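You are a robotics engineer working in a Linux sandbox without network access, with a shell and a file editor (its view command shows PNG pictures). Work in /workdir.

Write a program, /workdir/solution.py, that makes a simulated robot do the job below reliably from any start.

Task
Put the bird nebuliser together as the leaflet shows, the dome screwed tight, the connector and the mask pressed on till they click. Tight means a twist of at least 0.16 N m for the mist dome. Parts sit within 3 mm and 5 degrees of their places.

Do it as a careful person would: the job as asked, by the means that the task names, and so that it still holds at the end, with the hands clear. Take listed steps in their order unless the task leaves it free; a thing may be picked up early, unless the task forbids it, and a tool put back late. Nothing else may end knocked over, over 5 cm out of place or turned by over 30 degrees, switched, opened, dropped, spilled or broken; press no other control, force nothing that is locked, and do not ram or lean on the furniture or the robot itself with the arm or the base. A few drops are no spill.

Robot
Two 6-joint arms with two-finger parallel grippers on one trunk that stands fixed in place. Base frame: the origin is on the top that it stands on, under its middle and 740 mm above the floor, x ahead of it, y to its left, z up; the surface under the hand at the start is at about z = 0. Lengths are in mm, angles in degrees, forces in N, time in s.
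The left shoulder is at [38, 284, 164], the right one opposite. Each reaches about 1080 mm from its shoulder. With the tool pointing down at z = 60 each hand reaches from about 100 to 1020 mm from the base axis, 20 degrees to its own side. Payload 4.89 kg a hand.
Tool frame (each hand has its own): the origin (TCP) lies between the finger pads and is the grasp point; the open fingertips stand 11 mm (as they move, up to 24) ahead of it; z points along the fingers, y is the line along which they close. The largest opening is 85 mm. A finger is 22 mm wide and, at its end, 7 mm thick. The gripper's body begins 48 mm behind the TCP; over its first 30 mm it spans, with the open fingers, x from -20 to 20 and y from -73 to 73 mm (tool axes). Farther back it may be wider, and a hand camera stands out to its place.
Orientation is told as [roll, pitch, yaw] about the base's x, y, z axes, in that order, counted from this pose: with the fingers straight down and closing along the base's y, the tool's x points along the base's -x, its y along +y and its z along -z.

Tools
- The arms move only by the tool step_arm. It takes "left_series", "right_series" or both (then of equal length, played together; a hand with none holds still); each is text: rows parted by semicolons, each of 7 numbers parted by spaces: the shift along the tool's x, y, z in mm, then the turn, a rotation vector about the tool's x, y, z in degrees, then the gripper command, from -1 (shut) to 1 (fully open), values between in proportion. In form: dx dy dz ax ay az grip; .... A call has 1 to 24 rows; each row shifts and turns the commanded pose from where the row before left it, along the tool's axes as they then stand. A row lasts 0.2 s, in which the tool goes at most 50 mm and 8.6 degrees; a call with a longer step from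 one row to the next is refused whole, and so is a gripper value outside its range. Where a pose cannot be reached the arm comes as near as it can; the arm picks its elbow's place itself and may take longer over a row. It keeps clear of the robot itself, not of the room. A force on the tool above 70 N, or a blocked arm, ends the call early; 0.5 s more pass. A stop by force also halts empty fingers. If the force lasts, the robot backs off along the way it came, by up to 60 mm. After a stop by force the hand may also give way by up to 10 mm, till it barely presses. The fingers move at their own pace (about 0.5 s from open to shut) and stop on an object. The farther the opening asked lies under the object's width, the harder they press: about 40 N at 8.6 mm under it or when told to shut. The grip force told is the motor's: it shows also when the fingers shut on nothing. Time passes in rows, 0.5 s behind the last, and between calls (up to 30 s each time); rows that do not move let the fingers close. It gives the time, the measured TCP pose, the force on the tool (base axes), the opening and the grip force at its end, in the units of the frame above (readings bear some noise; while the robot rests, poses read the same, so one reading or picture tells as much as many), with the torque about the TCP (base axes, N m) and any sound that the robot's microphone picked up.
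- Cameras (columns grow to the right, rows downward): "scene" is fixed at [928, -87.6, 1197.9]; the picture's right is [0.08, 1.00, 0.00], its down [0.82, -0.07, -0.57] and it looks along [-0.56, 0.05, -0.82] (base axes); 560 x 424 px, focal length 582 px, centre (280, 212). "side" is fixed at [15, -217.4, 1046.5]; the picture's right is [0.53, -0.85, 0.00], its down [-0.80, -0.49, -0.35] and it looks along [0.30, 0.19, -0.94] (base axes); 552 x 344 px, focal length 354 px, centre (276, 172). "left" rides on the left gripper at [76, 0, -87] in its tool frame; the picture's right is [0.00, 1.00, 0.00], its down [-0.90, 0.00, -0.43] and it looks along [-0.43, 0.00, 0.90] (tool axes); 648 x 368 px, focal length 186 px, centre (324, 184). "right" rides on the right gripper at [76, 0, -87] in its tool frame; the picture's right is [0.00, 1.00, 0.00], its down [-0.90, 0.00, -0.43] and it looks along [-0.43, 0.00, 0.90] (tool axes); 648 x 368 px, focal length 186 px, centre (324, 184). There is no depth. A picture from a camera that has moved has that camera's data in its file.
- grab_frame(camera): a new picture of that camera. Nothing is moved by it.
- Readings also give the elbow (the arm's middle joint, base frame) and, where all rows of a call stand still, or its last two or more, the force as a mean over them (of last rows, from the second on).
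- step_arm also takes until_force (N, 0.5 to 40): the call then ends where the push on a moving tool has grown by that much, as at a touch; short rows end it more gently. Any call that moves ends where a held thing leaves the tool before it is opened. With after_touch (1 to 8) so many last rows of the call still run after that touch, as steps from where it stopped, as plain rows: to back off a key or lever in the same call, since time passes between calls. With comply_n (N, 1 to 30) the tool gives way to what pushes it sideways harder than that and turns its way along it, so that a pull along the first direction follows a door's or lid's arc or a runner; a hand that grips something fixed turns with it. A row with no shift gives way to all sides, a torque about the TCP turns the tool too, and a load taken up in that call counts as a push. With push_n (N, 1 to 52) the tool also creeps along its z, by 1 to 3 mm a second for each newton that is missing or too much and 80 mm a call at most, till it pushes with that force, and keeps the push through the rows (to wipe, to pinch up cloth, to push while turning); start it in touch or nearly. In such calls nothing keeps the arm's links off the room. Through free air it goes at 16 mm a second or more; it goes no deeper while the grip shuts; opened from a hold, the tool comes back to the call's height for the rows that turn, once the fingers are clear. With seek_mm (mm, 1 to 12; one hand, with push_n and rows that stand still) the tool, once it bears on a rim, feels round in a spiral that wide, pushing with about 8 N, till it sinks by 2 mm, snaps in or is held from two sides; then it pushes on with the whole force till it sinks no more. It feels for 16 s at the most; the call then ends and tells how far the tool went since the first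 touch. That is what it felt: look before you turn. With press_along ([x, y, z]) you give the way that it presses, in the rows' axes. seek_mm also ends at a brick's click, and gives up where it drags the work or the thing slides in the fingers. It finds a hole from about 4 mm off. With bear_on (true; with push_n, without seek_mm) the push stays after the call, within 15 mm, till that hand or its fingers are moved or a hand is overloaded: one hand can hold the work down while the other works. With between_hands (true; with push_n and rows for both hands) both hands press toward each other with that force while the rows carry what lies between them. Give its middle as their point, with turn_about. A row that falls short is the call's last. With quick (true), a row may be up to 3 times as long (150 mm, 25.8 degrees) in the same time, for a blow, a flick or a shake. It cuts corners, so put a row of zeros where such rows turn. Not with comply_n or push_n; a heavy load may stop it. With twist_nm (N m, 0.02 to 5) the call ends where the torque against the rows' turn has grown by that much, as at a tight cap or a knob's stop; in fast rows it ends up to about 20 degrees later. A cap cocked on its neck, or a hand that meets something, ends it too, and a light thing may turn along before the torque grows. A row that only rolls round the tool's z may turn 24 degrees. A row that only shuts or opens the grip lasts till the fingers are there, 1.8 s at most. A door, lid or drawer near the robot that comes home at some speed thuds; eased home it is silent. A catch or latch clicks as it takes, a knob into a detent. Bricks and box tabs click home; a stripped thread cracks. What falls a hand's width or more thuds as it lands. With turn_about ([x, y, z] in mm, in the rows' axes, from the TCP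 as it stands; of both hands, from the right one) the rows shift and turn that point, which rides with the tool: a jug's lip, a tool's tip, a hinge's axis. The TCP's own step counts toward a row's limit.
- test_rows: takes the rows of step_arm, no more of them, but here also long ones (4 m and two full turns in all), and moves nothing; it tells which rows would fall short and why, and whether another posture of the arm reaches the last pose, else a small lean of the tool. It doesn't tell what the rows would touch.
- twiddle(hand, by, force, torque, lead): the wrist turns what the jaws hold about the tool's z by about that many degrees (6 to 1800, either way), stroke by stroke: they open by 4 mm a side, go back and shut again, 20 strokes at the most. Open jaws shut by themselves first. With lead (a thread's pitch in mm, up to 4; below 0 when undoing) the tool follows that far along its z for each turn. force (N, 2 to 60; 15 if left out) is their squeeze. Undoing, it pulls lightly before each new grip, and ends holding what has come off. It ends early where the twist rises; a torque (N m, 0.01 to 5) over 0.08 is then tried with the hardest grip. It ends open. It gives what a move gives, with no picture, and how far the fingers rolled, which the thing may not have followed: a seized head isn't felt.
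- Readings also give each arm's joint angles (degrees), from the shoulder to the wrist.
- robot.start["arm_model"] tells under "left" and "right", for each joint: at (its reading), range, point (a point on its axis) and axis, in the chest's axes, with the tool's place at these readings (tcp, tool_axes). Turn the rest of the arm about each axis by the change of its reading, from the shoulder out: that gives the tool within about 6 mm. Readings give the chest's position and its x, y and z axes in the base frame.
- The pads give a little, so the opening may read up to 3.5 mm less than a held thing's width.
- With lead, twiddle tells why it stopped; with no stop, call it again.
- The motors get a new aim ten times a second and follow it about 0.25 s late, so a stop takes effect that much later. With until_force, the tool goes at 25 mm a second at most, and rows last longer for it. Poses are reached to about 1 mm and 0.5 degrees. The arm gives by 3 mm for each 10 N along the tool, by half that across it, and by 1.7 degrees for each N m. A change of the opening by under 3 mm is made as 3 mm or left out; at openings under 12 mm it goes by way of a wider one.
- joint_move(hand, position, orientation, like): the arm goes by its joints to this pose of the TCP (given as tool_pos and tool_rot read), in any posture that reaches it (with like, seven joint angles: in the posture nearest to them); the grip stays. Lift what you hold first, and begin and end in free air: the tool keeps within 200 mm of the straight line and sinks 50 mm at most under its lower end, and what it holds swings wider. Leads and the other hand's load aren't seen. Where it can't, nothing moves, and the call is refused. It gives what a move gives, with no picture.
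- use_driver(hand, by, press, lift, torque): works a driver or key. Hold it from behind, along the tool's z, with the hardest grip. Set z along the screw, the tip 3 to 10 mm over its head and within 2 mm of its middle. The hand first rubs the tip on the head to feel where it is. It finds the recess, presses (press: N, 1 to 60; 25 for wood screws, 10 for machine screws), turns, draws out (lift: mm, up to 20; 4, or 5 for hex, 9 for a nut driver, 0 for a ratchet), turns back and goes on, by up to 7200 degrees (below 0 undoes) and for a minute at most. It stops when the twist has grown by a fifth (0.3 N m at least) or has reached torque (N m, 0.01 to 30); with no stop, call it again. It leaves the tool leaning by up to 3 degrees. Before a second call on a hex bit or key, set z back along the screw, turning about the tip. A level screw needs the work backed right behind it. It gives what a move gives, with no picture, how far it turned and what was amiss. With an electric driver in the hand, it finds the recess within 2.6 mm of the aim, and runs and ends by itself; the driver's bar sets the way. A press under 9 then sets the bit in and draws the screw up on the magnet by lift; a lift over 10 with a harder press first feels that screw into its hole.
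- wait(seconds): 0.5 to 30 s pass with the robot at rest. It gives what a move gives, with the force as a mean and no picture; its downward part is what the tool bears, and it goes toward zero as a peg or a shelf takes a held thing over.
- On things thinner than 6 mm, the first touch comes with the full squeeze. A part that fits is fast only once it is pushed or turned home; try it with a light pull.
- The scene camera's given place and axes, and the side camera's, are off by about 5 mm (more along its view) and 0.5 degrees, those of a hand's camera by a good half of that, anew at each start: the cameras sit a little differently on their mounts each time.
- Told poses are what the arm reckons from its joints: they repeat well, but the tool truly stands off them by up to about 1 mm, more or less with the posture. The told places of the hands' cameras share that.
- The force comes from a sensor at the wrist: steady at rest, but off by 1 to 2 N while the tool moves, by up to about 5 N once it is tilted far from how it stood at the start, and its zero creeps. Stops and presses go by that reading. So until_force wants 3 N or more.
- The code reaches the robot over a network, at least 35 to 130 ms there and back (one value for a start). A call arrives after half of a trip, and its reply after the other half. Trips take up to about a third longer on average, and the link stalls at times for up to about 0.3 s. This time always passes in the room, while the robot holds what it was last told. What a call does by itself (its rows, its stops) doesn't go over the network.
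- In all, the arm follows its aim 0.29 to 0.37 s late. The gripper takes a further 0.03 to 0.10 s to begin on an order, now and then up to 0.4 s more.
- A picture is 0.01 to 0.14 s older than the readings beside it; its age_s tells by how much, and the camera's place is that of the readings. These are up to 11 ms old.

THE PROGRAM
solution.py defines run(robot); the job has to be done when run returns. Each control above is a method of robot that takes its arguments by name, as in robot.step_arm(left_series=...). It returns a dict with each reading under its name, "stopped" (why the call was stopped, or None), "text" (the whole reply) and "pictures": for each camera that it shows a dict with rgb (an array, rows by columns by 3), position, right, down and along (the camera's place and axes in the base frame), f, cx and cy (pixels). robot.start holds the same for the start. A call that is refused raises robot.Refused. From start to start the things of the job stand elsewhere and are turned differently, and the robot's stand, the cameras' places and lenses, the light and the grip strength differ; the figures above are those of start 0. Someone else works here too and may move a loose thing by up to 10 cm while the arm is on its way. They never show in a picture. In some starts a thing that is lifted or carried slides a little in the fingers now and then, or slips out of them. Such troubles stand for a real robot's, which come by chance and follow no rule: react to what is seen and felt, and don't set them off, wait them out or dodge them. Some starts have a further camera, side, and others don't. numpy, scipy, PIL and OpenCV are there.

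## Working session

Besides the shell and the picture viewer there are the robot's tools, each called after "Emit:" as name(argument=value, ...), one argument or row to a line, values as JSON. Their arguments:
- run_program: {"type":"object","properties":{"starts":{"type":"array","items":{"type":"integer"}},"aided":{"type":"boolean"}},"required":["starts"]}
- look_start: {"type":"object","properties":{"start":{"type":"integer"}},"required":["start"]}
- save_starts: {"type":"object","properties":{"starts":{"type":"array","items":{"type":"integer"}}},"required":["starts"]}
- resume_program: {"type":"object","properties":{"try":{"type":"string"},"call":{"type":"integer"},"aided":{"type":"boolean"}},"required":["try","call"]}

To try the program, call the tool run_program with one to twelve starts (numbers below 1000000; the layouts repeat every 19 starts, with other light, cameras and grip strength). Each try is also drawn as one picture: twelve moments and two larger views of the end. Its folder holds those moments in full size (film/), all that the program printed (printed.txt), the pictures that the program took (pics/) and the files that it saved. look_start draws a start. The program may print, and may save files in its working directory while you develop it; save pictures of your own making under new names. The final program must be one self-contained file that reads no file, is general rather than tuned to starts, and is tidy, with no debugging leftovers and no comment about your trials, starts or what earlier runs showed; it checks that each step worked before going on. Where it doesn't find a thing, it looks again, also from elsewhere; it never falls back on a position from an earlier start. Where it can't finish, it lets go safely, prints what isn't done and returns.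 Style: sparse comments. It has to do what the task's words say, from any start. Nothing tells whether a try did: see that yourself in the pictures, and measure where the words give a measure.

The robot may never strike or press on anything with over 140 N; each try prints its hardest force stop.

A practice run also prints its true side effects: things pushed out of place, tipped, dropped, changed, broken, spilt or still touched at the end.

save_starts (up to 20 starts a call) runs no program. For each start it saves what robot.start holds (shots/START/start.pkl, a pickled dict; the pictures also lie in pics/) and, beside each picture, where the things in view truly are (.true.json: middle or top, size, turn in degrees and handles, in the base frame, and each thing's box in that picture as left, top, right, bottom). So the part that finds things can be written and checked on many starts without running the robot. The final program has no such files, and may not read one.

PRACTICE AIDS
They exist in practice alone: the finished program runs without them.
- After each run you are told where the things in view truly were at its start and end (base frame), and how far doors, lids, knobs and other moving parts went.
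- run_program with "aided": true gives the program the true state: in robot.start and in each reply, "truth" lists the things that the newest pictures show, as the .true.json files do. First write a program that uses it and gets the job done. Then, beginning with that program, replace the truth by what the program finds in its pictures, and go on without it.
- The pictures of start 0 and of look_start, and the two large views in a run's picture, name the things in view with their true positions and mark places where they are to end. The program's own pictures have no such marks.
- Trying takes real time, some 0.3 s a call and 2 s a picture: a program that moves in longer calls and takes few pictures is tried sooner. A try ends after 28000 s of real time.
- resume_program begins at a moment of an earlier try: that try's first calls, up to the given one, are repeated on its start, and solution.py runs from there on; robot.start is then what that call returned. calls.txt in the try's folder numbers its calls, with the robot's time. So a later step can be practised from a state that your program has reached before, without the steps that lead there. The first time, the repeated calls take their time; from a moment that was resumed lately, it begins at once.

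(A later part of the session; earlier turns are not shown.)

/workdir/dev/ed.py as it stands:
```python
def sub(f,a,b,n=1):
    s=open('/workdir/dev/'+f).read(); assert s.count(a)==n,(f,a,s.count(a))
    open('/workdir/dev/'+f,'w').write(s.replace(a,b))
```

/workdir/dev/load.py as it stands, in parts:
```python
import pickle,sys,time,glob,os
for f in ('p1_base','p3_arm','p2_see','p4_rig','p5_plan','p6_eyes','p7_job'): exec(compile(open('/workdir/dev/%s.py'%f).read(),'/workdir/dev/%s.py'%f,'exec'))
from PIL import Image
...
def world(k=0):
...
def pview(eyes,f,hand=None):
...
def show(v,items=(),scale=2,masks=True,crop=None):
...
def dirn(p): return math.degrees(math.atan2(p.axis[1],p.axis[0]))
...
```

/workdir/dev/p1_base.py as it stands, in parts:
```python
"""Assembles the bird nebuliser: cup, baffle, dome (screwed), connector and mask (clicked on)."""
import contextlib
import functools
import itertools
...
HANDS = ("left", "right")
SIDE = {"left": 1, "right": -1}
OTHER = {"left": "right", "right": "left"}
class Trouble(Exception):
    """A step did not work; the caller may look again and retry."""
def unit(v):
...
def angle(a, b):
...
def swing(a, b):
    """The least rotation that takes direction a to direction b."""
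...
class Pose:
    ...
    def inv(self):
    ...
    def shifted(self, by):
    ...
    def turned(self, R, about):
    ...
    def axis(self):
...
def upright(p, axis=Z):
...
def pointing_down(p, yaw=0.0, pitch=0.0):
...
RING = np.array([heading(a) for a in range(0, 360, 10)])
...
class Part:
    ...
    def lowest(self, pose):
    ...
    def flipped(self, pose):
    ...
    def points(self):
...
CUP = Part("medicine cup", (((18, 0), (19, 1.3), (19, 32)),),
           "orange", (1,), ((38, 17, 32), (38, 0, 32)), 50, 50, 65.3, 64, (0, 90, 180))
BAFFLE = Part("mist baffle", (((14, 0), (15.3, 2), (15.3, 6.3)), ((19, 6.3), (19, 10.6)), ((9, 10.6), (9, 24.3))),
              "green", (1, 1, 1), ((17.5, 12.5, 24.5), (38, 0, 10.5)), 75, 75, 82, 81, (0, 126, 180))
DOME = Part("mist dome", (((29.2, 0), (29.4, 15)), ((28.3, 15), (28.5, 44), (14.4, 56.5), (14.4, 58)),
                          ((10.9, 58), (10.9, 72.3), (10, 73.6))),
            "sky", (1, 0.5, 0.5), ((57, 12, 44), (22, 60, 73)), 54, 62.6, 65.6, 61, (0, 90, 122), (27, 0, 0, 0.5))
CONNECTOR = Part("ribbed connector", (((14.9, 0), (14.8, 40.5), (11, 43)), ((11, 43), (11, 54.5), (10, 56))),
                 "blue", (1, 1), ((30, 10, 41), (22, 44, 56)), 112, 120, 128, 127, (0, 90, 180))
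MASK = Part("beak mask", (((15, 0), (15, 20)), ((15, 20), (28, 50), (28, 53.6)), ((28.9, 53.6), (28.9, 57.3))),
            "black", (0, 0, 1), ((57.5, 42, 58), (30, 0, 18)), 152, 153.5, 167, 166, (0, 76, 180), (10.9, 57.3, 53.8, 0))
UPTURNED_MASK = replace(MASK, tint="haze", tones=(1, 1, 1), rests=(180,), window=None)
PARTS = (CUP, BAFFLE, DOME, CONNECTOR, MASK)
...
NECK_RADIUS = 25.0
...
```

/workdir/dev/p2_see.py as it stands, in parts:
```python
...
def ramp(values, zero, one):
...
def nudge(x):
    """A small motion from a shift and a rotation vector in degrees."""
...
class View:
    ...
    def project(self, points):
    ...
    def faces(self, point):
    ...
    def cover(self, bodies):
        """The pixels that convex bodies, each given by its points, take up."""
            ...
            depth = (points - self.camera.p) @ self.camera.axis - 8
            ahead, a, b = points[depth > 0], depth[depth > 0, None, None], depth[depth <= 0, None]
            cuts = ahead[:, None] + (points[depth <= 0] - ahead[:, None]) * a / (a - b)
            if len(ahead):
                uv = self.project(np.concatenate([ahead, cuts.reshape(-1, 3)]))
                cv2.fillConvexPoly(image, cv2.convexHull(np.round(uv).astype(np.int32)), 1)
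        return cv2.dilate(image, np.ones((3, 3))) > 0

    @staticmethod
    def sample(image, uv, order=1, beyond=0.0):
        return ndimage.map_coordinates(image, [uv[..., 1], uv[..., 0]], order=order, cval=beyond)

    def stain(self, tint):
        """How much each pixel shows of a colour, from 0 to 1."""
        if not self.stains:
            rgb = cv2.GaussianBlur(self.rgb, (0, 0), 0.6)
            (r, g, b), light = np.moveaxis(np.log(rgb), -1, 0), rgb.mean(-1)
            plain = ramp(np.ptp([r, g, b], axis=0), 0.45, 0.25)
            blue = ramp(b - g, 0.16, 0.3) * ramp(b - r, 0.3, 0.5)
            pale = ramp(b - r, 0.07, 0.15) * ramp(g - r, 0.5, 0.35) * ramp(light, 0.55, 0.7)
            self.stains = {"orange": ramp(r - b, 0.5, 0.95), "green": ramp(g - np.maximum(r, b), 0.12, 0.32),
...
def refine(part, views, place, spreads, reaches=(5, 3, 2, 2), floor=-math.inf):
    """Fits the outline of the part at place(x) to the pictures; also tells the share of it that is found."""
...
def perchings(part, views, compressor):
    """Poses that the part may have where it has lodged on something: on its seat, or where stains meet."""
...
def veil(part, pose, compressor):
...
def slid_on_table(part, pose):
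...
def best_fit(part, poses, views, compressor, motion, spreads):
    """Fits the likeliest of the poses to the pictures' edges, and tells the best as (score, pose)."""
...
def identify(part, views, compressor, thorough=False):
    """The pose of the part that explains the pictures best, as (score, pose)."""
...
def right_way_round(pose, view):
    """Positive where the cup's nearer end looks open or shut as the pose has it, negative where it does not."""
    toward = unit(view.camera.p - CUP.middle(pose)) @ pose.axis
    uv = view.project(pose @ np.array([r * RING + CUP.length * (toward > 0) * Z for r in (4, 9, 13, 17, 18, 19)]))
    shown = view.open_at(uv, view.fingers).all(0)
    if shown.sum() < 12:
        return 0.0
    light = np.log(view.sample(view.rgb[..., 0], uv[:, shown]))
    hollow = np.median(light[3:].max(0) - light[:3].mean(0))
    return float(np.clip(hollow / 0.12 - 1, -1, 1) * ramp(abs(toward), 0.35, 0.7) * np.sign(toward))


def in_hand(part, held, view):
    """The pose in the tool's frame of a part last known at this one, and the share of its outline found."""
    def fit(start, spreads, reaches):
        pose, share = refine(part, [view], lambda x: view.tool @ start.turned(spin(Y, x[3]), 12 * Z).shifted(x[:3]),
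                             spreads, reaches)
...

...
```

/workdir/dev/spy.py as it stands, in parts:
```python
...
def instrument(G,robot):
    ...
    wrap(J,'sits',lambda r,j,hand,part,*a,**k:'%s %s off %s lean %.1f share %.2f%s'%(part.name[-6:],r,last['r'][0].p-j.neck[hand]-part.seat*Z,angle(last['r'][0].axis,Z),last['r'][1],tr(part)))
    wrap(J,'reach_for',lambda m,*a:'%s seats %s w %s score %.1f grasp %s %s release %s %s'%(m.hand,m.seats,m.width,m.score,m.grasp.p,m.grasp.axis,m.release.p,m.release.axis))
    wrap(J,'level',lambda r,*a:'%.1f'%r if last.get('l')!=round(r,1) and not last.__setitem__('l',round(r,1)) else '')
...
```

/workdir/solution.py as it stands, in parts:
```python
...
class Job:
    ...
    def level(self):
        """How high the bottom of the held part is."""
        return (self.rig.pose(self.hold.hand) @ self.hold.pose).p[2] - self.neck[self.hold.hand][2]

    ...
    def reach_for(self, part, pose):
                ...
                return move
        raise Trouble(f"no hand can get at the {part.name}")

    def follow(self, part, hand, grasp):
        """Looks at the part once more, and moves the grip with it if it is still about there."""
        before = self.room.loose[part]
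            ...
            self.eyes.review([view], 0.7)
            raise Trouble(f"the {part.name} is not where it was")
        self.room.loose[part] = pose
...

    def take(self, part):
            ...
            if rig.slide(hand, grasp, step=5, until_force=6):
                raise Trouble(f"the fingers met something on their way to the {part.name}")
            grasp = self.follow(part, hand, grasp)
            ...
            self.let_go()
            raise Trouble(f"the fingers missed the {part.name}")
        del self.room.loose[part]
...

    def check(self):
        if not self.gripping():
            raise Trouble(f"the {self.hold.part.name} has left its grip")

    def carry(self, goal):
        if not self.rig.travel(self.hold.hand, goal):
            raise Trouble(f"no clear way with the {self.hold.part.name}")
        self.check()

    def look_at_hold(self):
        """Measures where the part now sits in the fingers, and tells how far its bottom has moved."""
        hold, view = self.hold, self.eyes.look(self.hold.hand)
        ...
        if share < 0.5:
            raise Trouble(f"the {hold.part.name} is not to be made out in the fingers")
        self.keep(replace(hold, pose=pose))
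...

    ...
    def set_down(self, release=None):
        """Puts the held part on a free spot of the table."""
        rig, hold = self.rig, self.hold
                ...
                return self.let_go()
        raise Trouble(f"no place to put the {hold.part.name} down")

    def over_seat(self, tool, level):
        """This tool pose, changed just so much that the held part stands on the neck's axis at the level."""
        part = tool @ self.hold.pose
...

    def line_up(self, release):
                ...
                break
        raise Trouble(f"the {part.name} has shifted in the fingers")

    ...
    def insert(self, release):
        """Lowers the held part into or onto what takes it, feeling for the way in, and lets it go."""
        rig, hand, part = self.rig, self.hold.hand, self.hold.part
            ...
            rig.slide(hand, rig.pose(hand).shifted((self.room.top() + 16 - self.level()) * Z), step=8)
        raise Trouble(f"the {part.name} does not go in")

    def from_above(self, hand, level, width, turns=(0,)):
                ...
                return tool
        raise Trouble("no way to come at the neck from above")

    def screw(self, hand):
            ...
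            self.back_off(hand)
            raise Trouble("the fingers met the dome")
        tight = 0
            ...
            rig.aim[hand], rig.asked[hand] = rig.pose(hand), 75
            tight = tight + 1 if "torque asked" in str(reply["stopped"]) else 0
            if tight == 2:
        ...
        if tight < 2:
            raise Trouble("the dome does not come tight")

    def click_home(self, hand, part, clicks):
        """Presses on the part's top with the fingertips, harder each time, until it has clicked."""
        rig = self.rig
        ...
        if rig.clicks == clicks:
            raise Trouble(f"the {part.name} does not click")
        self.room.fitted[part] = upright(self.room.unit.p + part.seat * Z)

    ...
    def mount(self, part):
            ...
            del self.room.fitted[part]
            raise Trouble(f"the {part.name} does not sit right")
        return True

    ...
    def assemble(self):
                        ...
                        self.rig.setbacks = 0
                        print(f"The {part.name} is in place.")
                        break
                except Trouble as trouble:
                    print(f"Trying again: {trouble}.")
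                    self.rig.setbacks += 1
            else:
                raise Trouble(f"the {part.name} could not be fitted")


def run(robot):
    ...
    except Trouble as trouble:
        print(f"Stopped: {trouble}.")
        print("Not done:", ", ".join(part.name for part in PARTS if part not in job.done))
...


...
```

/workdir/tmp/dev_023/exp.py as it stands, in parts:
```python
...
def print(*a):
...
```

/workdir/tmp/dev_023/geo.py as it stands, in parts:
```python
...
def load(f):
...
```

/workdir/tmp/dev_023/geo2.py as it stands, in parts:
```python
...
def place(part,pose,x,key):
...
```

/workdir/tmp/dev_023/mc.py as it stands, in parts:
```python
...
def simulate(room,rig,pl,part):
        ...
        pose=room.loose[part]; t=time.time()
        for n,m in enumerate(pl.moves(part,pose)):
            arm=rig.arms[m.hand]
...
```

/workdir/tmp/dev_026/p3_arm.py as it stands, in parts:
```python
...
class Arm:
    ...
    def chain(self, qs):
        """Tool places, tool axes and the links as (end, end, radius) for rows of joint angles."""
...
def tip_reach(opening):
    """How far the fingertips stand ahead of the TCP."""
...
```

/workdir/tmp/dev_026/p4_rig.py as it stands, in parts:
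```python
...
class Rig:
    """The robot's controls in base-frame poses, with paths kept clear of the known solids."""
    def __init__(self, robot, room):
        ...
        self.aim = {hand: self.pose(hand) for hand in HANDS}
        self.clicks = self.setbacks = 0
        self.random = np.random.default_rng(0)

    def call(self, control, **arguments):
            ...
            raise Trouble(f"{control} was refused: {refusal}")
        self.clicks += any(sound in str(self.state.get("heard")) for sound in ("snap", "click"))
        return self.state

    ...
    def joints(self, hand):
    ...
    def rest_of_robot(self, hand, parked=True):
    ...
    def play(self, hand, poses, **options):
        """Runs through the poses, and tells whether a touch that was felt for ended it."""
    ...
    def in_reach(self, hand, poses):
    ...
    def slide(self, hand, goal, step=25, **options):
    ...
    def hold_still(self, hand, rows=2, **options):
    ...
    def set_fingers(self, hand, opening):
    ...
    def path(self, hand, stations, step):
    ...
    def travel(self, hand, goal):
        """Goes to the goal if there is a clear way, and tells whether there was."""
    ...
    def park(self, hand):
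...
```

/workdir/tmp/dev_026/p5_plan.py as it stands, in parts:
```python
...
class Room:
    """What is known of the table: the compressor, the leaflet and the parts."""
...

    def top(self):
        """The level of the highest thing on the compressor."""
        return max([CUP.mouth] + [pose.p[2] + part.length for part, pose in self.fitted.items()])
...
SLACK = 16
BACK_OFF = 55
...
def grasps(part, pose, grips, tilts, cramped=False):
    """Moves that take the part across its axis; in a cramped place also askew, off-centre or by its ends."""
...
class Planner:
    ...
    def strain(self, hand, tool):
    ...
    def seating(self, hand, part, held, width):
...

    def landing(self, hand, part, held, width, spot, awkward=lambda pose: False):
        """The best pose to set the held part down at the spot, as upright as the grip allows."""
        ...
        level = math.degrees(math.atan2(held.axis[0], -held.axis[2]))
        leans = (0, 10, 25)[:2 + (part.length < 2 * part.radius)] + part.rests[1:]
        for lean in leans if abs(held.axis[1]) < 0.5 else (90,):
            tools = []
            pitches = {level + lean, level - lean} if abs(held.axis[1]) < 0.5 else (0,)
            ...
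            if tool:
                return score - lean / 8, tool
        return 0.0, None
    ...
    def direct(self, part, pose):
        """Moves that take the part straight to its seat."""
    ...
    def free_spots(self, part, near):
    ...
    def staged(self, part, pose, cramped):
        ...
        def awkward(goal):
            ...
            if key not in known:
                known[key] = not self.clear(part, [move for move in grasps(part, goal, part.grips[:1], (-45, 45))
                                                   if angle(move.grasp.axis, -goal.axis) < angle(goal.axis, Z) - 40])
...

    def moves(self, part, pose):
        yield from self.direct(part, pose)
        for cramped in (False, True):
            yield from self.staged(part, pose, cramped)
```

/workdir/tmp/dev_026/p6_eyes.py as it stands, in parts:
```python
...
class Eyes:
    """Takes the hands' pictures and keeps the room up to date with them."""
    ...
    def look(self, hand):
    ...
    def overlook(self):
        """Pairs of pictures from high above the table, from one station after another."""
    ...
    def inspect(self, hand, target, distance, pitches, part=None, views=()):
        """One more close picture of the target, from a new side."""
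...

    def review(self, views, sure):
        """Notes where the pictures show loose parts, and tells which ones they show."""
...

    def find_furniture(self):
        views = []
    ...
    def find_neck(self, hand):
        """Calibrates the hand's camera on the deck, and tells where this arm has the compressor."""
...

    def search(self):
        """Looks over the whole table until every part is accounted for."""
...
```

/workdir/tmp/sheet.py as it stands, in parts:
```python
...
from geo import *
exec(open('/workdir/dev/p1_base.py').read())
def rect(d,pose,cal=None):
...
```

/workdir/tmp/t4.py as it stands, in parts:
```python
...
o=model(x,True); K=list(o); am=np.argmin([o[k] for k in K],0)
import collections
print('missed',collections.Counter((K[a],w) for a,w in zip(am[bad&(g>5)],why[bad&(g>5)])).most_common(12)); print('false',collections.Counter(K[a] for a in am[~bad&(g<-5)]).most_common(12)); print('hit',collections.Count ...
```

```bash
cd /workdir; cat > tmp/t.py <<'E'
import sys; sys.path.insert(0,'/workdir/dev')
from ed import sub
sub('p2_see.py','''    return float(np.clip(hollow / 0.12 - 1, -1, 1) * ramp(abs(toward), 0.35, 0.7) * np.sign(toward))
''','''    return float(np.clip((hollow - 0.2) / 0.12, -1, 1) * ramp(abs(toward), 0.3, 0.6) * np.sign(toward))
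''')
sub('p2_see.py','''    if shown.sum() < 12:
        return 0.0
''','''    if shown.sum() < 12 or not view.faces(pose.p) or np.linalg.norm(view.camera.p - pose.p) > 350:
        return 0.0
''')
sub('p2_see.py','''def in_hand(''','''def wrong_way_round(part, pose, view):
    return part is CUP and right_way_round(pose, view) < -0.5


def in_hand(''')
# planner
sub('p5_plan.py','return score - lean / 8, tool','return score - lean / 4, tool')
sub('p5_plan.py','grasps(part, goal, part.grips[:1], (-45, 45))','grasps(part, goal, part.grips, (-45, 45))')
sub('p5_plan.py','''        leans = (0, 10, 25)[:2 + (part.length < 2 * part.radius)] + part.rests[1:]
        for lean in leans if abs(held.axis[1]) < 0.5 else (90,):
''','''        for lean in self.leans(part) if abs(held.axis[1]) < 0.5 else (90,):
''')
sub('p5_plan.py','''    def landing(self,''','''    @staticmethod
    def leans(part):
        return (0, 10, 25)[:2 + (part.length < 2 * part.radius)] + part.rests[1:]

    def landing(self,''')
sub('p5_plan.py','''    def moves(self, part, pose):
        yield from self.direct(part, pose)
''','''    def moves(self, part, pose, to_seat):
        yield from self.direct(part, pose) if to_seat else ()
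''')
sub('p5_plan.py','''    def top(self):
''','''    def on_stack(self, part):
        return np.linalg.norm((part.middle(self.loose[part]) - self.unit.p)[:2]) < NECK_RADIUS + part.radius

    def on_seat(self, part):
        x, y, z = self.loose[part].p - self.unit.p
        return angle(self.loose[part].axis, Z) < 4 and math.hypot(x, y) < 3 and part.seat - 3 < z < part.start + 2.5

    def neighbours(self, part):
        """The other loose parts that crowd this one, the nearest first."""
        gaps = {other: np.linalg.norm(other.middle(pose) - part.middle(self.loose[part]))
                for other, pose in self.loose.items() if other is not part}
        return sorted((other for other in gaps if gaps[other] < 130), key=gaps.get)

    def top(self):
''')
s=open('/workdir/dev/p6_eyes.py').read()
a=s.index('    def review('); b=s.index('    def find_furniture')
s=s[:a]+'''    def review(self, views, sure, sought=None):
        """Notes where the pictures show loose parts, and tells which ones they show."""
        seen = []
        for part in PARTS:
            if part not in self.room.fitted:
                dome = self.room.fitted.get(DOME) or self.room.loose.get(DOME)
                for view in views if part is CONNECTOR and dome else ():
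                    view.collar = view.cover([dome @ np.concatenate([32 * RING + h * Z for h in (-3, 19)])])
                score, pose = identify(part, views, self.room.unit, part is sought)
                if score > sure:
                    self.room.loose[part] = pose
                    seen.append(part)
        return seen

'''+s[b:]
a=s.index('    def search(')
s=s[:a]+'''    def search(self, sought=None):
        """Looks over the whole table until the part, or else every part, is accounted for."""
        views = []
        for pair in self.overlook():
            views += pair
            if len(views) > 2:
                self.review(views[-4:], 0.55, sought)
                if all(part in self.room.loose or part in self.room.fitted for part in ([sought] if sought else PARTS)):
                    return

    def nearer_hand(self, point):
        return min(HANDS, key=lambda hand: np.linalg.norm(self.rig.pose(hand).p - point) / 4 - SIDE[hand] * point[1])

    def locate(self, part):
        """Finds the loose part, and measures its pose from close by."""
        for _ in range(4):
            if part not in self.room.loose:
                self.search(part)
            before = self.room.loose.setdefault(part, upright(self.room.unit.p + part.start * Z))
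            target, views = part.middle(before), []
            hand = self.nearer_hand(target)
            for _ in range(2):
                views.append(self.inspect(hand, target, 190, (-22, 40, 10), part, views))
            del self.room.loose[part]
            if part in self.review(views, 0.7, part):
                pose = self.room.loose[part]
                if part is CUP and sum(right_way_round(pose, view) for view in views) < -0.2 * pose.axis @ before.axis:
                    self.room.loose[part] = CUP.flipped(pose)
                if np.linalg.norm(part.middle(pose) - target) < 50:
                    return
        raise Trouble(f"the {part.name} is not to be seen")
'''
open('/workdir/dev/p6_eyes.py','w').write(s)
E
python3 tmp/t.py
cat > dev/p7_job.py <<'E'

# ---------------------------------------------------------------- the job

@dataclass
class Hold:
    hand: str
    part: Part
    pose: Pose      # of the part, in the tool's frame
    width: float


class Job:
    def __init__(self, robot):
        self.room = Room()
        self.rig = Rig(robot, self.room)
        self.eyes = Eyes(self.rig, self.room)
        self.planner = Planner(self.rig, self.room)
        self.neck = {}
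        self.hold = None
        self.fastenings = 0     # tries at fastening the part since it was set in

    def prepare(self):
        for hand in HANDS:
            at = self.rig.pose(hand)
            self.rig.slide(hand, at.shifted(max(390 - at.p[2], 0) * Z), step=45)
        self.eyes.find_furniture()
        for hand in HANDS:
            self.neck[hand] = self.eyes.find_neck(hand)
        self.eyes.search()

    def keep(self, hold):
        self.hold = hold
        self.rig.load[hold.hand] = hold.pose @ hold.part.points()

    def level(self):
        """How high the bottom of the held part is."""
        return (self.rig.pose(self.hold.hand) @ self.hold.pose).p[2] - self.neck[self.hold.hand][2]

    def gripping(self):
        return -5 < self.rig.opening(self.hold.hand) - self.hold.width < 3

    def reach_for(self, part, to_seat):
        """Brings a hand to just short of a grip on the part, if any can get at it."""
        rig = self.rig
        for move in self.planner.moves(part, self.room.loose[part], to_seat):
            rig.park(OTHER[move.hand])
            rig.asked[move.hand] = min(move.width + move.slack, 85)
            if (rig.travel(move.hand, move.grasp.shifted(-BACK_OFF * move.grasp.axis))
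                    and rig.in_reach(move.hand, [move.grasp, move.grasp.shifted(BACK_OFF * Z)])):
                return move
        return None

    def make_room(self, part):
        """Moves a part that crowds this one into the open."""
        for other in self.room.neighbours(part):
            self.eyes.locate(other)
            move = self.reach_for(other, to_seat=False)
            if move:
                self.take(other, move)
                return self.set_down(move.release)
        raise Trouble(f"no hand can get at the {part.name}")

    def follow(self, part, hand, grasp):
        """Looks at the part once more, and moves the grip with it if it is still about there."""
        before = self.room.loose[part]
        view = self.eyes.look(hand)
        guise = UPTURNED_MASK if part is MASK and before.axis[2] < -0.9 else part
        pose, share = refine(guise, [view], slid_on_table(part, before), (1, 1, 1.5), (4, 2, 2),
                             veil(part, before, self.room.unit))
        if share < 0.45:
            del self.room.loose[part]
            self.eyes.review([view], 0.7)
            raise Trouble(f"the {part.name} is not where it was")
        if wrong_way_round(part, pose, view):
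            self.room.loose[part] = part.flipped(pose)
            raise Trouble(f"the {part.name} lies the other way round")
        self.room.loose[part] = pose
        return grasp.turned(swing(before.axis, pose.axis), before.p).shifted(pose.p - before.p)

    def take(self, part, move):
        rig, hand = self.rig, move.hand
        try:
            grasp = self.follow(part, hand, move.grasp)
            rig.slide(hand, grasp.shifted(-45 * grasp.axis))
            if rig.slide(hand, grasp, step=5, until_force=6):
                raise Trouble(f"the fingers met something on their way to the {part.name}")
            grasp = self.follow(part, hand, grasp)
            if np.linalg.norm(grasp.p - rig.pose(hand).p) > 1.5:
                rig.slide(hand, grasp)
        except Trouble:
            self.back_off(hand)
            raise
        rig.set_fingers(hand, 0)
        held = rig.pose(hand).inv() @ self.room.loose[part]
        # The pads centre the part between them and square it up.
        middle = part.middle(held)
        square = held.axis * ([1, 0, 1] if abs(held.axis[1]) < 0.5 else Y)
        held = held.turned(swing(held.axis, square), middle).shifted(-middle[1] * Y)
        self.keep(Hold(hand, part, held, move.width))
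        if not self.gripping():
            self.let_go()
            raise Trouble(f"the fingers missed the {part.name}")
        del self.room.loose[part]
        rig.slide(hand, rig.pose(hand).shifted(BACK_OFF * Z), step=15)
        self.check()

    def check(self):
        if not self.gripping():
            raise Trouble(f"the {self.hold.part.name} has left its grip")

    def carry(self, goal):
        if not self.rig.travel(self.hold.hand, goal):
            raise Trouble(f"no clear way with the {self.hold.part.name}")
        self.check()

    def look_at_hold(self):
        """Measures where the part now sits in the fingers, and tells how far its bottom has moved."""
        hold, view = self.hold, self.eyes.look(self.hold.hand)
        self.check()
        pose, share = in_hand(hold.part, hold.pose, view)
        if share < 0.5:
            raise Trouble(f"the {hold.part.name} is not to be made out in the fingers")
        if wrong_way_round(hold.part, view.tool @ pose, view):
            self.keep(replace(hold, pose=hold.part.flipped(pose)))
            raise Trouble(f"the {hold.part.name} is upside down")
        self.keep(replace(hold, pose=pose))
        return np.linalg.norm(pose.p - hold.pose.p)

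    def back_off(self, hand):
        at = self.rig.pose(hand)
        for _ in range(2):
            with contextlib.suppress(Trouble):
                return self.rig.slide(hand, at.shifted(-BACK_OFF * at.axis), step=12)

    def let_go(self):
        hand = self.hold.hand
        self.rig.set_fingers(hand, max(self.hold.width, self.rig.opening(hand)) + SLACK)
        self.hold, self.rig.load[hand] = None, np.zeros((0, 3))
        self.back_off(hand)

    def lower_and_let_go(self, release):
        hold = self.hold
        self.rig.slide(hold.hand, release.shifted(-4 * Z), step=4, until_force=5)
        self.room.loose[hold.part] = self.rig.pose(hold.hand) @ hold.pose
        self.let_go()

    def set_down(self, release=None):
        """Puts the held part on a free spot of the table."""
        rig, hold = self.rig, self.hold
        spots = self.planner.free_spots(hold.part, rig.pose(hold.hand).p)
        releases = (self.planner.landing(hold.hand, hold.part, hold.pose, hold.width, spot)[1] for spot in spots)
        for release in itertools.chain([release], releases):
            if release and rig.travel(hold.hand, release.shifted(35 * Z)) and rig.in_reach(hold.hand, [release]):
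                self.check()
                return self.lower_and_let_go(release)
        raise Trouble(f"no place to put the {hold.part.name} down")

    def over_seat(self, tool, level):
        """This tool pose, changed just so much that the held part stands on the neck's axis at the level."""
        part = tool @ self.hold.pose
        return tool.turned(swing(part.axis, Z), part.p).shifted(self.neck[self.hold.hand] + level * Z - part.p)

    def line_up(self, release):
        rig, hand, part = self.rig, self.hold.hand, self.hold.part
        hover = self.room.top() + 16
        for _ in range(4):
            self.carry(self.over_seat(release, hover))
            moved = self.look_at_hold()
            release = self.over_seat(release, part.seat)
            if moved < 3 and rig.in_reach(hand, [release]):
                rig.slide(hand, self.over_seat(release, hover - 8), step=8)
                return release
            release = self.planner.seating(hand, part, self.hold.pose, self.hold.width)[1]
            if not release:
                break
        raise Trouble(f"the {part.name} has shifted in the fingers")

    def press(self, force, **options):
        hand = self.hold.hand
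        down = (self.rig.pose(hand).R.T @ -Z).tolist()
        self.rig.hold_still(hand, 3, push_n=force, press_along=down, **options)

    def insert(self, release):
        """Lowers the held part into or onto what takes it, feeling for the way in, and lets it go."""
        rig, hand, part = self.rig, self.hold.hand, self.hold.part
        inside = (part.start + part.mouth) / 2
        for _ in range(3):
            release = self.line_up(release)
            for force in (5, 8):
                if self.level() > part.start + 1.5:
                    rig.slide(hand, release.shifted(-3 * Z), step=3, until_force=force)
                    self.check()
            if self.level() > inside:
                self.press(12, seek_mm=4)
                self.check()
            if self.level() <= inside:
                self.room.loose[part] = upright(self.room.unit.p + self.level() * Z)
                return self.let_go()
            rig.slide(hand, rig.pose(hand).shifted((self.room.top() + 16 - self.level()) * Z), step=8)
        raise Trouble(f"the {part.name} does not go in")

    def from_above(self, hand, part, level, width, turns=(0,)):
        """Brings the hand, pointing down, to just over the part on the neck; tells its pose at the level."""
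        self.rig.park(OTHER[hand])
        solids, found = self.rig.rest_of_robot(hand) + replace(self.room, fitted={}).solids(part), []
        for yaw in range(0, 360, 30):
            tools = [pointing_down(self.neck[hand] + level * Z, yaw + turn) for turn in turns]
            gap = self.planner.gaps(hand, tools, width + SLACK, solids).min()
            if gap > 3:
                found.append((max(self.planner.strain(hand, tool) for tool in tools) - min(gap, 15), yaw, tools[0]))
        top = self.room.loose[part].p[2] + part.length
        for _, _, tool in sorted(found)[:4]:
            if self.rig.travel(hand, tool.shifted(max(top + 45 - level, 20) * Z)):
                return tool
        raise Trouble("no way to come at the neck from above")

    def around_dome(self, hand, turn):
        """Puts the open fingers round the dome on the neck, with room to roll by the turn."""
        self.rig.asked[hand] = 75
        level = self.room.loose[DOME].p[2] - self.room.unit.p[2] + 37
        tool = self.from_above(hand, DOME, level, 59, np.linspace(0, turn, 5))
        if self.rig.slide(hand, tool, step=5, until_force=8):
            self.back_off(hand)
            raise Trouble("the fingers met the dome")
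        return tool

    def twiddle(self, hand, by, torque):
        reply = self.rig.call("twiddle", hand=hand, by=by, force=20, torque=torque, lead=math.copysign(3, by))
        self.rig.aim[hand], self.rig.asked[hand] = self.rig.pose(hand), 75
        return "torque asked" in str(reply["stopped"])

    def screw(self, hand):
        rig, tool, tight = self.rig, self.around_dome(hand, -200), 0
        for _ in range(6):
            tight = tight + 1 if self.twiddle(hand, 1440, 0.35) else 0
            if tight == 2:
                break
            wound_back = tool.shifted((rig.pose(hand).p[2] - tool.p[2]) * Z)
            rig.play(hand, rig.path(hand, [rig.joints(hand), rig.arms[hand].joints(wound_back, limited=False)], 20))
        self.back_off(hand)
        if tight < 2:
            raise Trouble("the dome does not come tight")

    def unscrew(self, hand):
        self.around_dome(hand, 200)
        self.twiddle(hand, -1440, 1.0)
        self.rig.hold_still(hand)
        self.back_off(hand)

    def click_home(self, hand, part):
        """Presses on the part's top with the fingertips, harder each time, until it has clicked."""
        rig = self.rig
        opening = rig.asked[hand] = 32 if part is MASK else 0
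        tool = self.from_above(hand, part, part.seat + part.length + tip_reach(opening), opening)
        rig.slide(hand, tool.shifted(12 * Z))
        rig.slide(hand, tool.shifted(-3 * Z), step=2, until_force=6)
        for force in (14, 22, 30, 38, 45, 52, 52):
            if not rig.clicked:
                rig.hold_still(hand, 3, push_n=force)
        self.back_off(hand)
        if not rig.clicked:
            raise Trouble(f"the {part.name} does not click")

    def sits(self, hand, part, view=None):
        """Whether a picture shows the part on its seat, the right way up."""
        seat = upright(self.neck[hand] + part.seat * Z)
        view = view or self.eyes.inspect(hand, part.middle(seat), 170, (-30, -15, 45), part)
        pose, share = refine(part, [view], lambda x: seat @ nudge([*x, 0]), (0.7, 0.7, 4, 2, 2), floor=part.veil)
        return (share > 0.45 and np.linalg.norm(part.middle(pose) - part.middle(seat)) < 3.5
                and angle(pose.axis, Z) < 5 and not wrong_way_round(part, pose, view))

    def fasten(self, hand, part, view=None):
        self.fastenings += 1
        if part is DOME:
            self.screw(hand)
        elif part in (CONNECTOR, MASK):
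            self.click_home(hand, part)
        if not self.sits(hand, part, view):
            raise Trouble(f"the {part.name} does not sit right")
        del self.room.loose[part]
        self.room.fitted[part] = upright(self.room.unit.p + part.seat * Z)
        self.rig.setbacks = self.fastenings = 0
        print(f"The {part.name} is in place.")

    def advance(self, part):
        """Brings the part one step nearer to being fitted, from wherever it now is."""
        room, hand = self.room, self.eyes.nearer_hand(self.room.unit.p)
        self.eyes.locate(part)
        if room.on_seat(part) and self.fastenings < 3:
            return self.fasten(hand, part)
        if part is DOME and self.fastenings and room.on_stack(part):
            self.fastenings = 0
            return self.unscrew(hand)
        # After a setback, what lies loose in the neck may have been knocked; it is checked with nothing on it.
        unsure = self.rig.setbacks > 0 and part in (BAFFLE, DOME)
        if unsure and not room.on_stack(part):
            below = PARTS[PARTS.index(part) - 1]
            if not self.sits(hand, below):
                room.loose[below] = room.fitted.pop(below)
                raise Trouble(f"the {below.name} no longer sits right")
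        move = self.reach_for(part, to_seat=not (unsure and room.on_stack(part)))
        if not move:
            return self.make_room(part)
        self.take(part, move)
        self.rig.clicked, self.fastenings = False, 0
        if not move.seats:
            return self.set_down(move.release)
        self.insert(move.release)
        self.fasten(move.hand, part, self.eyes.look(move.hand) if part in (CUP, BAFFLE) else None)

    def free_hand(self):
        """Sets down what is held; after a slip, notes where the part may have come to lie."""
        if self.hold and self.gripping():
            self.set_down()
        elif self.hold:
            part, below = self.hold.part, (self.rig.pose(self.hold.hand) @ self.hold.pose).p
            self.let_go()
            if np.linalg.norm((below - self.room.unit.p)[:2]) < NECK_RADIUS:
                self.room.loose[part] = upright(self.room.unit.p + part.start * Z)

    def assemble(self):
        self.prepare()
        steps = collections.Counter()
        while len(self.room.fitted) < len(PARTS):
            part = PARTS[len(self.room.fitted)]
            steps[part] += 1
            if steps[part] > 14:
                raise Trouble(f"the {part.name} could not be fitted")
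            try:
                self.free_hand()
                self.advance(part)
            except Trouble as trouble:
                print(f"Trying again: {trouble}.")
                self.rig.setbacks += 1

    def withdraw(self):
        with contextlib.suppress(Trouble):
            self.free_hand()
        if self.hold:
            tool = self.rig.pose(self.hold.hand)
            with contextlib.suppress(Trouble):
                self.lower_and_let_go(tool.shifted(-self.hold.part.lowest(tool @ self.hold.pose) * Z))
        for hand in sorted(HANDS, key=lambda hand: -SIDE[hand] * self.rig.pose(hand).p[1]):
            with contextlib.suppress(Trouble):
                self.rig.park(hand)


def run(robot):
    job = Job(robot)
    try:
        job.assemble()
    except Trouble as trouble:
        print(f"Stopped: {trouble}.")
        print("Not fitted:", ", ".join(part.name for part in PARTS if part not in job.room.fitted))
    job.withdraw()
E
cat > tmp/t.py <<'E'
import sys; sys.path.insert(0,'/workdir/dev')
from ed import sub
sub('p1_base.py','import contextlib\n','import collections\nimport contextlib\n')
sub('p4_rig.py','self.clicks = self.setbacks = 0','self.clicked, self.setbacks = False, 0')
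sub('p4_rig.py','self.clicks += any(','self.clicked |= any(')
sub('mc.py','pl.moves(part,pose)','pl.moves(part,pose,True)')
sub('spy.py',"m.release.p,m.release.axis))","m.release.p,m.release.axis) if m else 'NONE')")
E
python3 tmp/t.py; python3 dev/build.py
cat > tmp/t2.py <<'E'
exec(open('/workdir/dev/load.py').read())
room,rig,eyes=world(0)
ims=[]
for s,ns,part in ((47,(22,23,24,25),CUP),(47,(26,27),CUP),(47,(29,30),CUP),(47,(32,33),CUP),(47,(60,61),CUP),(47,(66,67),CUP),(47,(56,57,58,59),CUP),(46,(58,59,60,61),DOME),(55,(58,59,60,61),DOME),(41,(69,70,71,72),MASK),(44,(105,106),CUP)):
    vs=[pview(eyes,'/workdir/runs/026_start%d/v%03d.pkl'%(s,n)) for n in ns]; t0=time.time()
    a=identify(part,vs,room.unit); sc,p=identify(part,vs,room.unit,True); t=vs[-1].truth.get(part.name) or vs[0].truth.get(part.name)
    print(s,ns,'rest %.2f'%a[0],'-> %.2f'%sc,p and (part.middle(p),round(lean(p)),round(dirn(p))),t and (t['centre'],t['tilt']),'%.1fs'%(time.time()-t0),p and part is CUP and [round(right_way_round(p,v),2) for v in vs])
E
python3 tmp/t2.py
```

```text
1650 lines
47 (22, 23, 24, 25) rest 0.76 -> 0.88 (array([278.59,   9.7 ,  77.21]), 87, 133) ([277.0, 11.0, 78.0], 93) 2.2s [0.0, 0.0, 0.0, 0.0]
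47 (26, 27) rest 0.74 -> 0.91 (array([278.27,   9.61,  78.97]), 86, 133) ([277.0, 11.0, 78.0], 93) 1.6s [-0.85, -0.07]
47 (29, 30) rest 0.71 -> 0.89 (array([277.65,  10.94,  78.69]), 93, -46) ([277.0, 11.0, 78.0], 93) 1.3s [-0.0, 0.91]
47 (32, 33) rest 0.81 -> 0.89 (array([277.81,  10.84,  78.56]), 93, -47) ([277.0, 11.0, 78.0], 93) 1.3s [0.0, 0.36]
47 (60, 61) rest 0.72 -> 0.92 (array([275.7 ,   7.67,  73.87]), 29, -139) ([276.0, 8.0, 74.0], 30) 1.5s [1.0, 1.0]
47 (66, 67) rest 0.78 -> 0.90 (array([275.09,   7.6 ,  74.51]), 30, -137) ([276.0, 8.0, 74.0], 30) 1.4s [0.83, 1.0]
47 (56, 57, 58, 59) rest 0.87 -> 0.92 (array([275.87,   7.39,  73.12]), 29, -137) ([276.0, 8.0, 74.0], 30) 2.1s [0.0, 0.0, 0.0, 0.0]
46 (58, 59, 60, 61) rest 0.67 -> 0.85 (array([328.33,  61.16,  98.05]), 1, 106) ([328.0, 60.0, 100.0], 0) 7.2s False
55 (58, 59, 60, 61) rest 0.72 -> 0.84 (array([229.4 ,  10.7 ,  96.72]), 1, 71) ([228.0, 10.0, 100.0], 0) 4.7s False
41 (69, 70, 71, 72) rest 0.78 -> 0.78 (array([ 211.31, -174.4 ,   28.65]), 180, 89) ([210.0, -174.0, 30.0], 180) 8.1s False
44 (105, 106) rest 0.57 -> 0.86 (array([231.64,  10.92,  66.77]), 2, 72) ([229.0, 10.0, 66.0], 180) 0.8s [0.0, 0.0]
```

```bash
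cd /workdir; cat > tmp/t.py <<'E'
import sys; sys.path.insert(0,'/workdir/dev')
from ed import sub
sub('p2_see.py','''    uv = view.project(pose @ np.array([r * RING + CUP.length * (toward > 0) * Z for r in (4, 9, 13, 17, 18, 19)]))
''','''    end = CUP.length * (toward > 0) * Z
    uv = view.project(pose @ np.array([end + r * RING for r in (4, 9, 13, 17, 18, 19)]))
''')
sub('p2_see.py','not view.faces(pose.p) or np.linalg.norm(view.camera.p - pose.p) > 350','not view.faces(pose @ end) or np.linalg.norm(view.camera.p - pose.p) > 350')
E
python3 tmp/t.py
cat > tmp/t3.py <<'E'
exec(open('/workdir/dev/load.py').read())
import re
room,rig,eyes=world(0)
for d in sorted(glob.glob('/workdir/runs/'+sys.argv[1])):
    L=open(d+'/log.txt').read().split('\n'); pics=[]; n=0
    for l in L:
        m=re.search(r'pic v(\d+) (\w+)',l)
        if m: pics.append(int(m[1]))
        if 'reach_for' in l and len(pics)>=2:
            vs=[pview(eyes,'%s/v%03d.pkl'%(d,k)) for k in pics[-2:]]
            if vs[0].hand!=vs[1].hand or not vs[1].truth: continue
            part=PARTS[len(room.fitted)]; t=vs[1].truth.get(part.name) or vs[0].truth.get(part.name)
            dome = room.fitted.get(DOME) or room.loose.get(DOME)
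            for view in vs if part is CONNECTOR and dome else ():
                view.collar = view.cover([dome @ np.concatenate([32 * RING + h * Z for h in (-3, 19)])])
            t0=time.time(); a=identify(part,vs,room.unit); t1=time.time()
            b=best_fit(part, perchings(part, vs, room.unit), vs, room.unit, moved_freely, (8, 8, 8, 20, 20))
            f=lambda r:'%.2f %s'%(r[0],'' if r[1] is None else '%s %3.0f'%((part.middle(r[1])-t['centre']).round(1),lean(r[1])))
            print(d[-7:],pics[-1],part.name[-4:],t['tilt'],'rest',f(a),'| free',f(b),'%.1f %.1f'%(t1-t0,time.time()-t1),'<<<' if a[0]<0.88 and b[0]-0.05>a[0] else '',flush=True)
E
(python3 tmp/t3.py '023_*' > tmp/o1 &  python3 tmp/t3.py '026_*' > tmp/o2; wait); cat tmp/o1 tmp/o2 | awk '{k=$3" "($4>5?"ly":"up"); n[k]++; s[k]+=$6; if(!(k in m)||$6<m[k])m[k]=$6} END{for(k in n) print k,n[k],s[k]/n[k],m[k]}' | sort; cat tmp/o1 tmp/o2 | awk '$6<0.88' | head -70
```

```text
ctor ly 29 0.97069 0.94
ctor up 6 0.985 0.97
cup ly 9 0.815556 0.71
cup up 39 0.943077 0.85
dome ly 37 0.904595 0.84
dome up 13 0.773846 0.67
ffle up 34 0.976176 0.80
mask up 17 0.984118 0.96
start11 33 dome 90 rest 0.84 [-0.2  0.1  0.4]  90 | free 0.88 [-0.2 -0.6 -1.3]  90 1.0 1.0 
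start13 24 ffle 0 rest 0.80 [ 0.3  0.4 -0.8]   0 | free 0.00  0.3 0.0 
_start7 30 dome 90 rest 0.85 [-1.1 -0.1  0.4]  90 | free 0.87 [-0.6 -0.2 -0.6]  90 1.6 1.0 
start41 30 dome 90 rest 0.86 [0.3 0.3 0.4]  90 | free 0.91 [ 0.6  0.1 -0.6]  90 1.4 0.9 
start46 54 dome 90 rest 0.87 [ 0.4 -0.   0.4]  90 | free 0.87 [ 0.7  0.1 -0.7]  90 1.3 1.1 
start46 147 dome 0 rest 0.68 [ -1.4  -1.7 -13.2]   0 | free 0.89 [-0.7  0.6 -0.5]   1 1.6 1.5 <<<
start46 156 dome 0 rest 0.71 [ -0.6  -2.7 -13.2]   0 | free 0.90 [-0.7  0.2 -1.7]   3 1.9 1.7 <<<
start46 193 dome 0 rest 0.68 [  0.6   1.4 -13.2]   0 | free 0.90 [-0.7  0.3 -0.9]   1 1.9 2.0 <<<
start46 212 dome 0 rest 0.67 [ -0.7   2.1 -13.2]   0 | free 0.93 [-0.8  0.6 -0.6]   1 1.9 2.0 <<<
start47 18  cup 0 rest 0.85 [ 0.3 -0.4 -0. ]   0 | free 0.85 [-0.1 -0.4  0.7]   1 0.4 0.9 
start47 27  cup 93 rest 0.74 [ 0.7  5.3 -9. ]  90 | free 0.96 [ 1.3 -1.4  1. ]  86 0.5 0.6 <<<
start47 30  cup 93 rest 0.71 [ 5.   6.7 -9. ]  90 | free 0.94 [ 0.6 -0.1  0.7]  93 0.3 0.6 <<<
start47 33  cup 93 rest 0.81 [ 1.1 -6.3 -9. ]  90 | free 0.94 [ 0.8 -0.2  0.6]  93 0.4 0.6 <<<
start47 67  cup 30 rest 0.78 [-1.9 -2.3 -5. ]  90 | free 0.95 [-0.9 -0.4  0.5]  30 0.4 0.6 <<<
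start47 80  cup 30 rest 0.77 [-1.6 -1.2 -5. ]  90 | free 0.98 [-0.4 -0.4  0.8]  30 0.4 0.6 <<<
start47 83  cup 30 rest 0.75 [-2.6  1.8 -5. ]  90 | free 0.99 [-0.4  0.2 -0.4]  29 0.4 0.6 <<<
start55 54 dome 90 rest 0.87 [-0.4 -0.9  0.4]  90 | free 0.90 [-0.  -1.  -0.8]  90 1.1 1.0 
start55 117 dome 0 rest 0.67 [  1.   -2.2 -13.2]   0 | free 0.93 [0.7 0.  0.3]   1 1.6 2.3 <<<
start55 150 dome 0 rest 0.69 [  2.7  -1.7 -13.2]   0 | free 0.92 [0.7 0.1 0.4]   1 1.7 1.6 <<<
start55 187 dome 0 rest 0.69 [  1.5   2.2 -13.2]   0 | free 0.93 [ 0.4  0.3 -0.5]   0 1.9 2.1 <<<
start55 218 dome 0 rest 0.71 [ -0.8   1.  -13.2]   0 | free 0.99 [ 0.6  0.1 -0.4]   2 1.4 0.9 <<<
```

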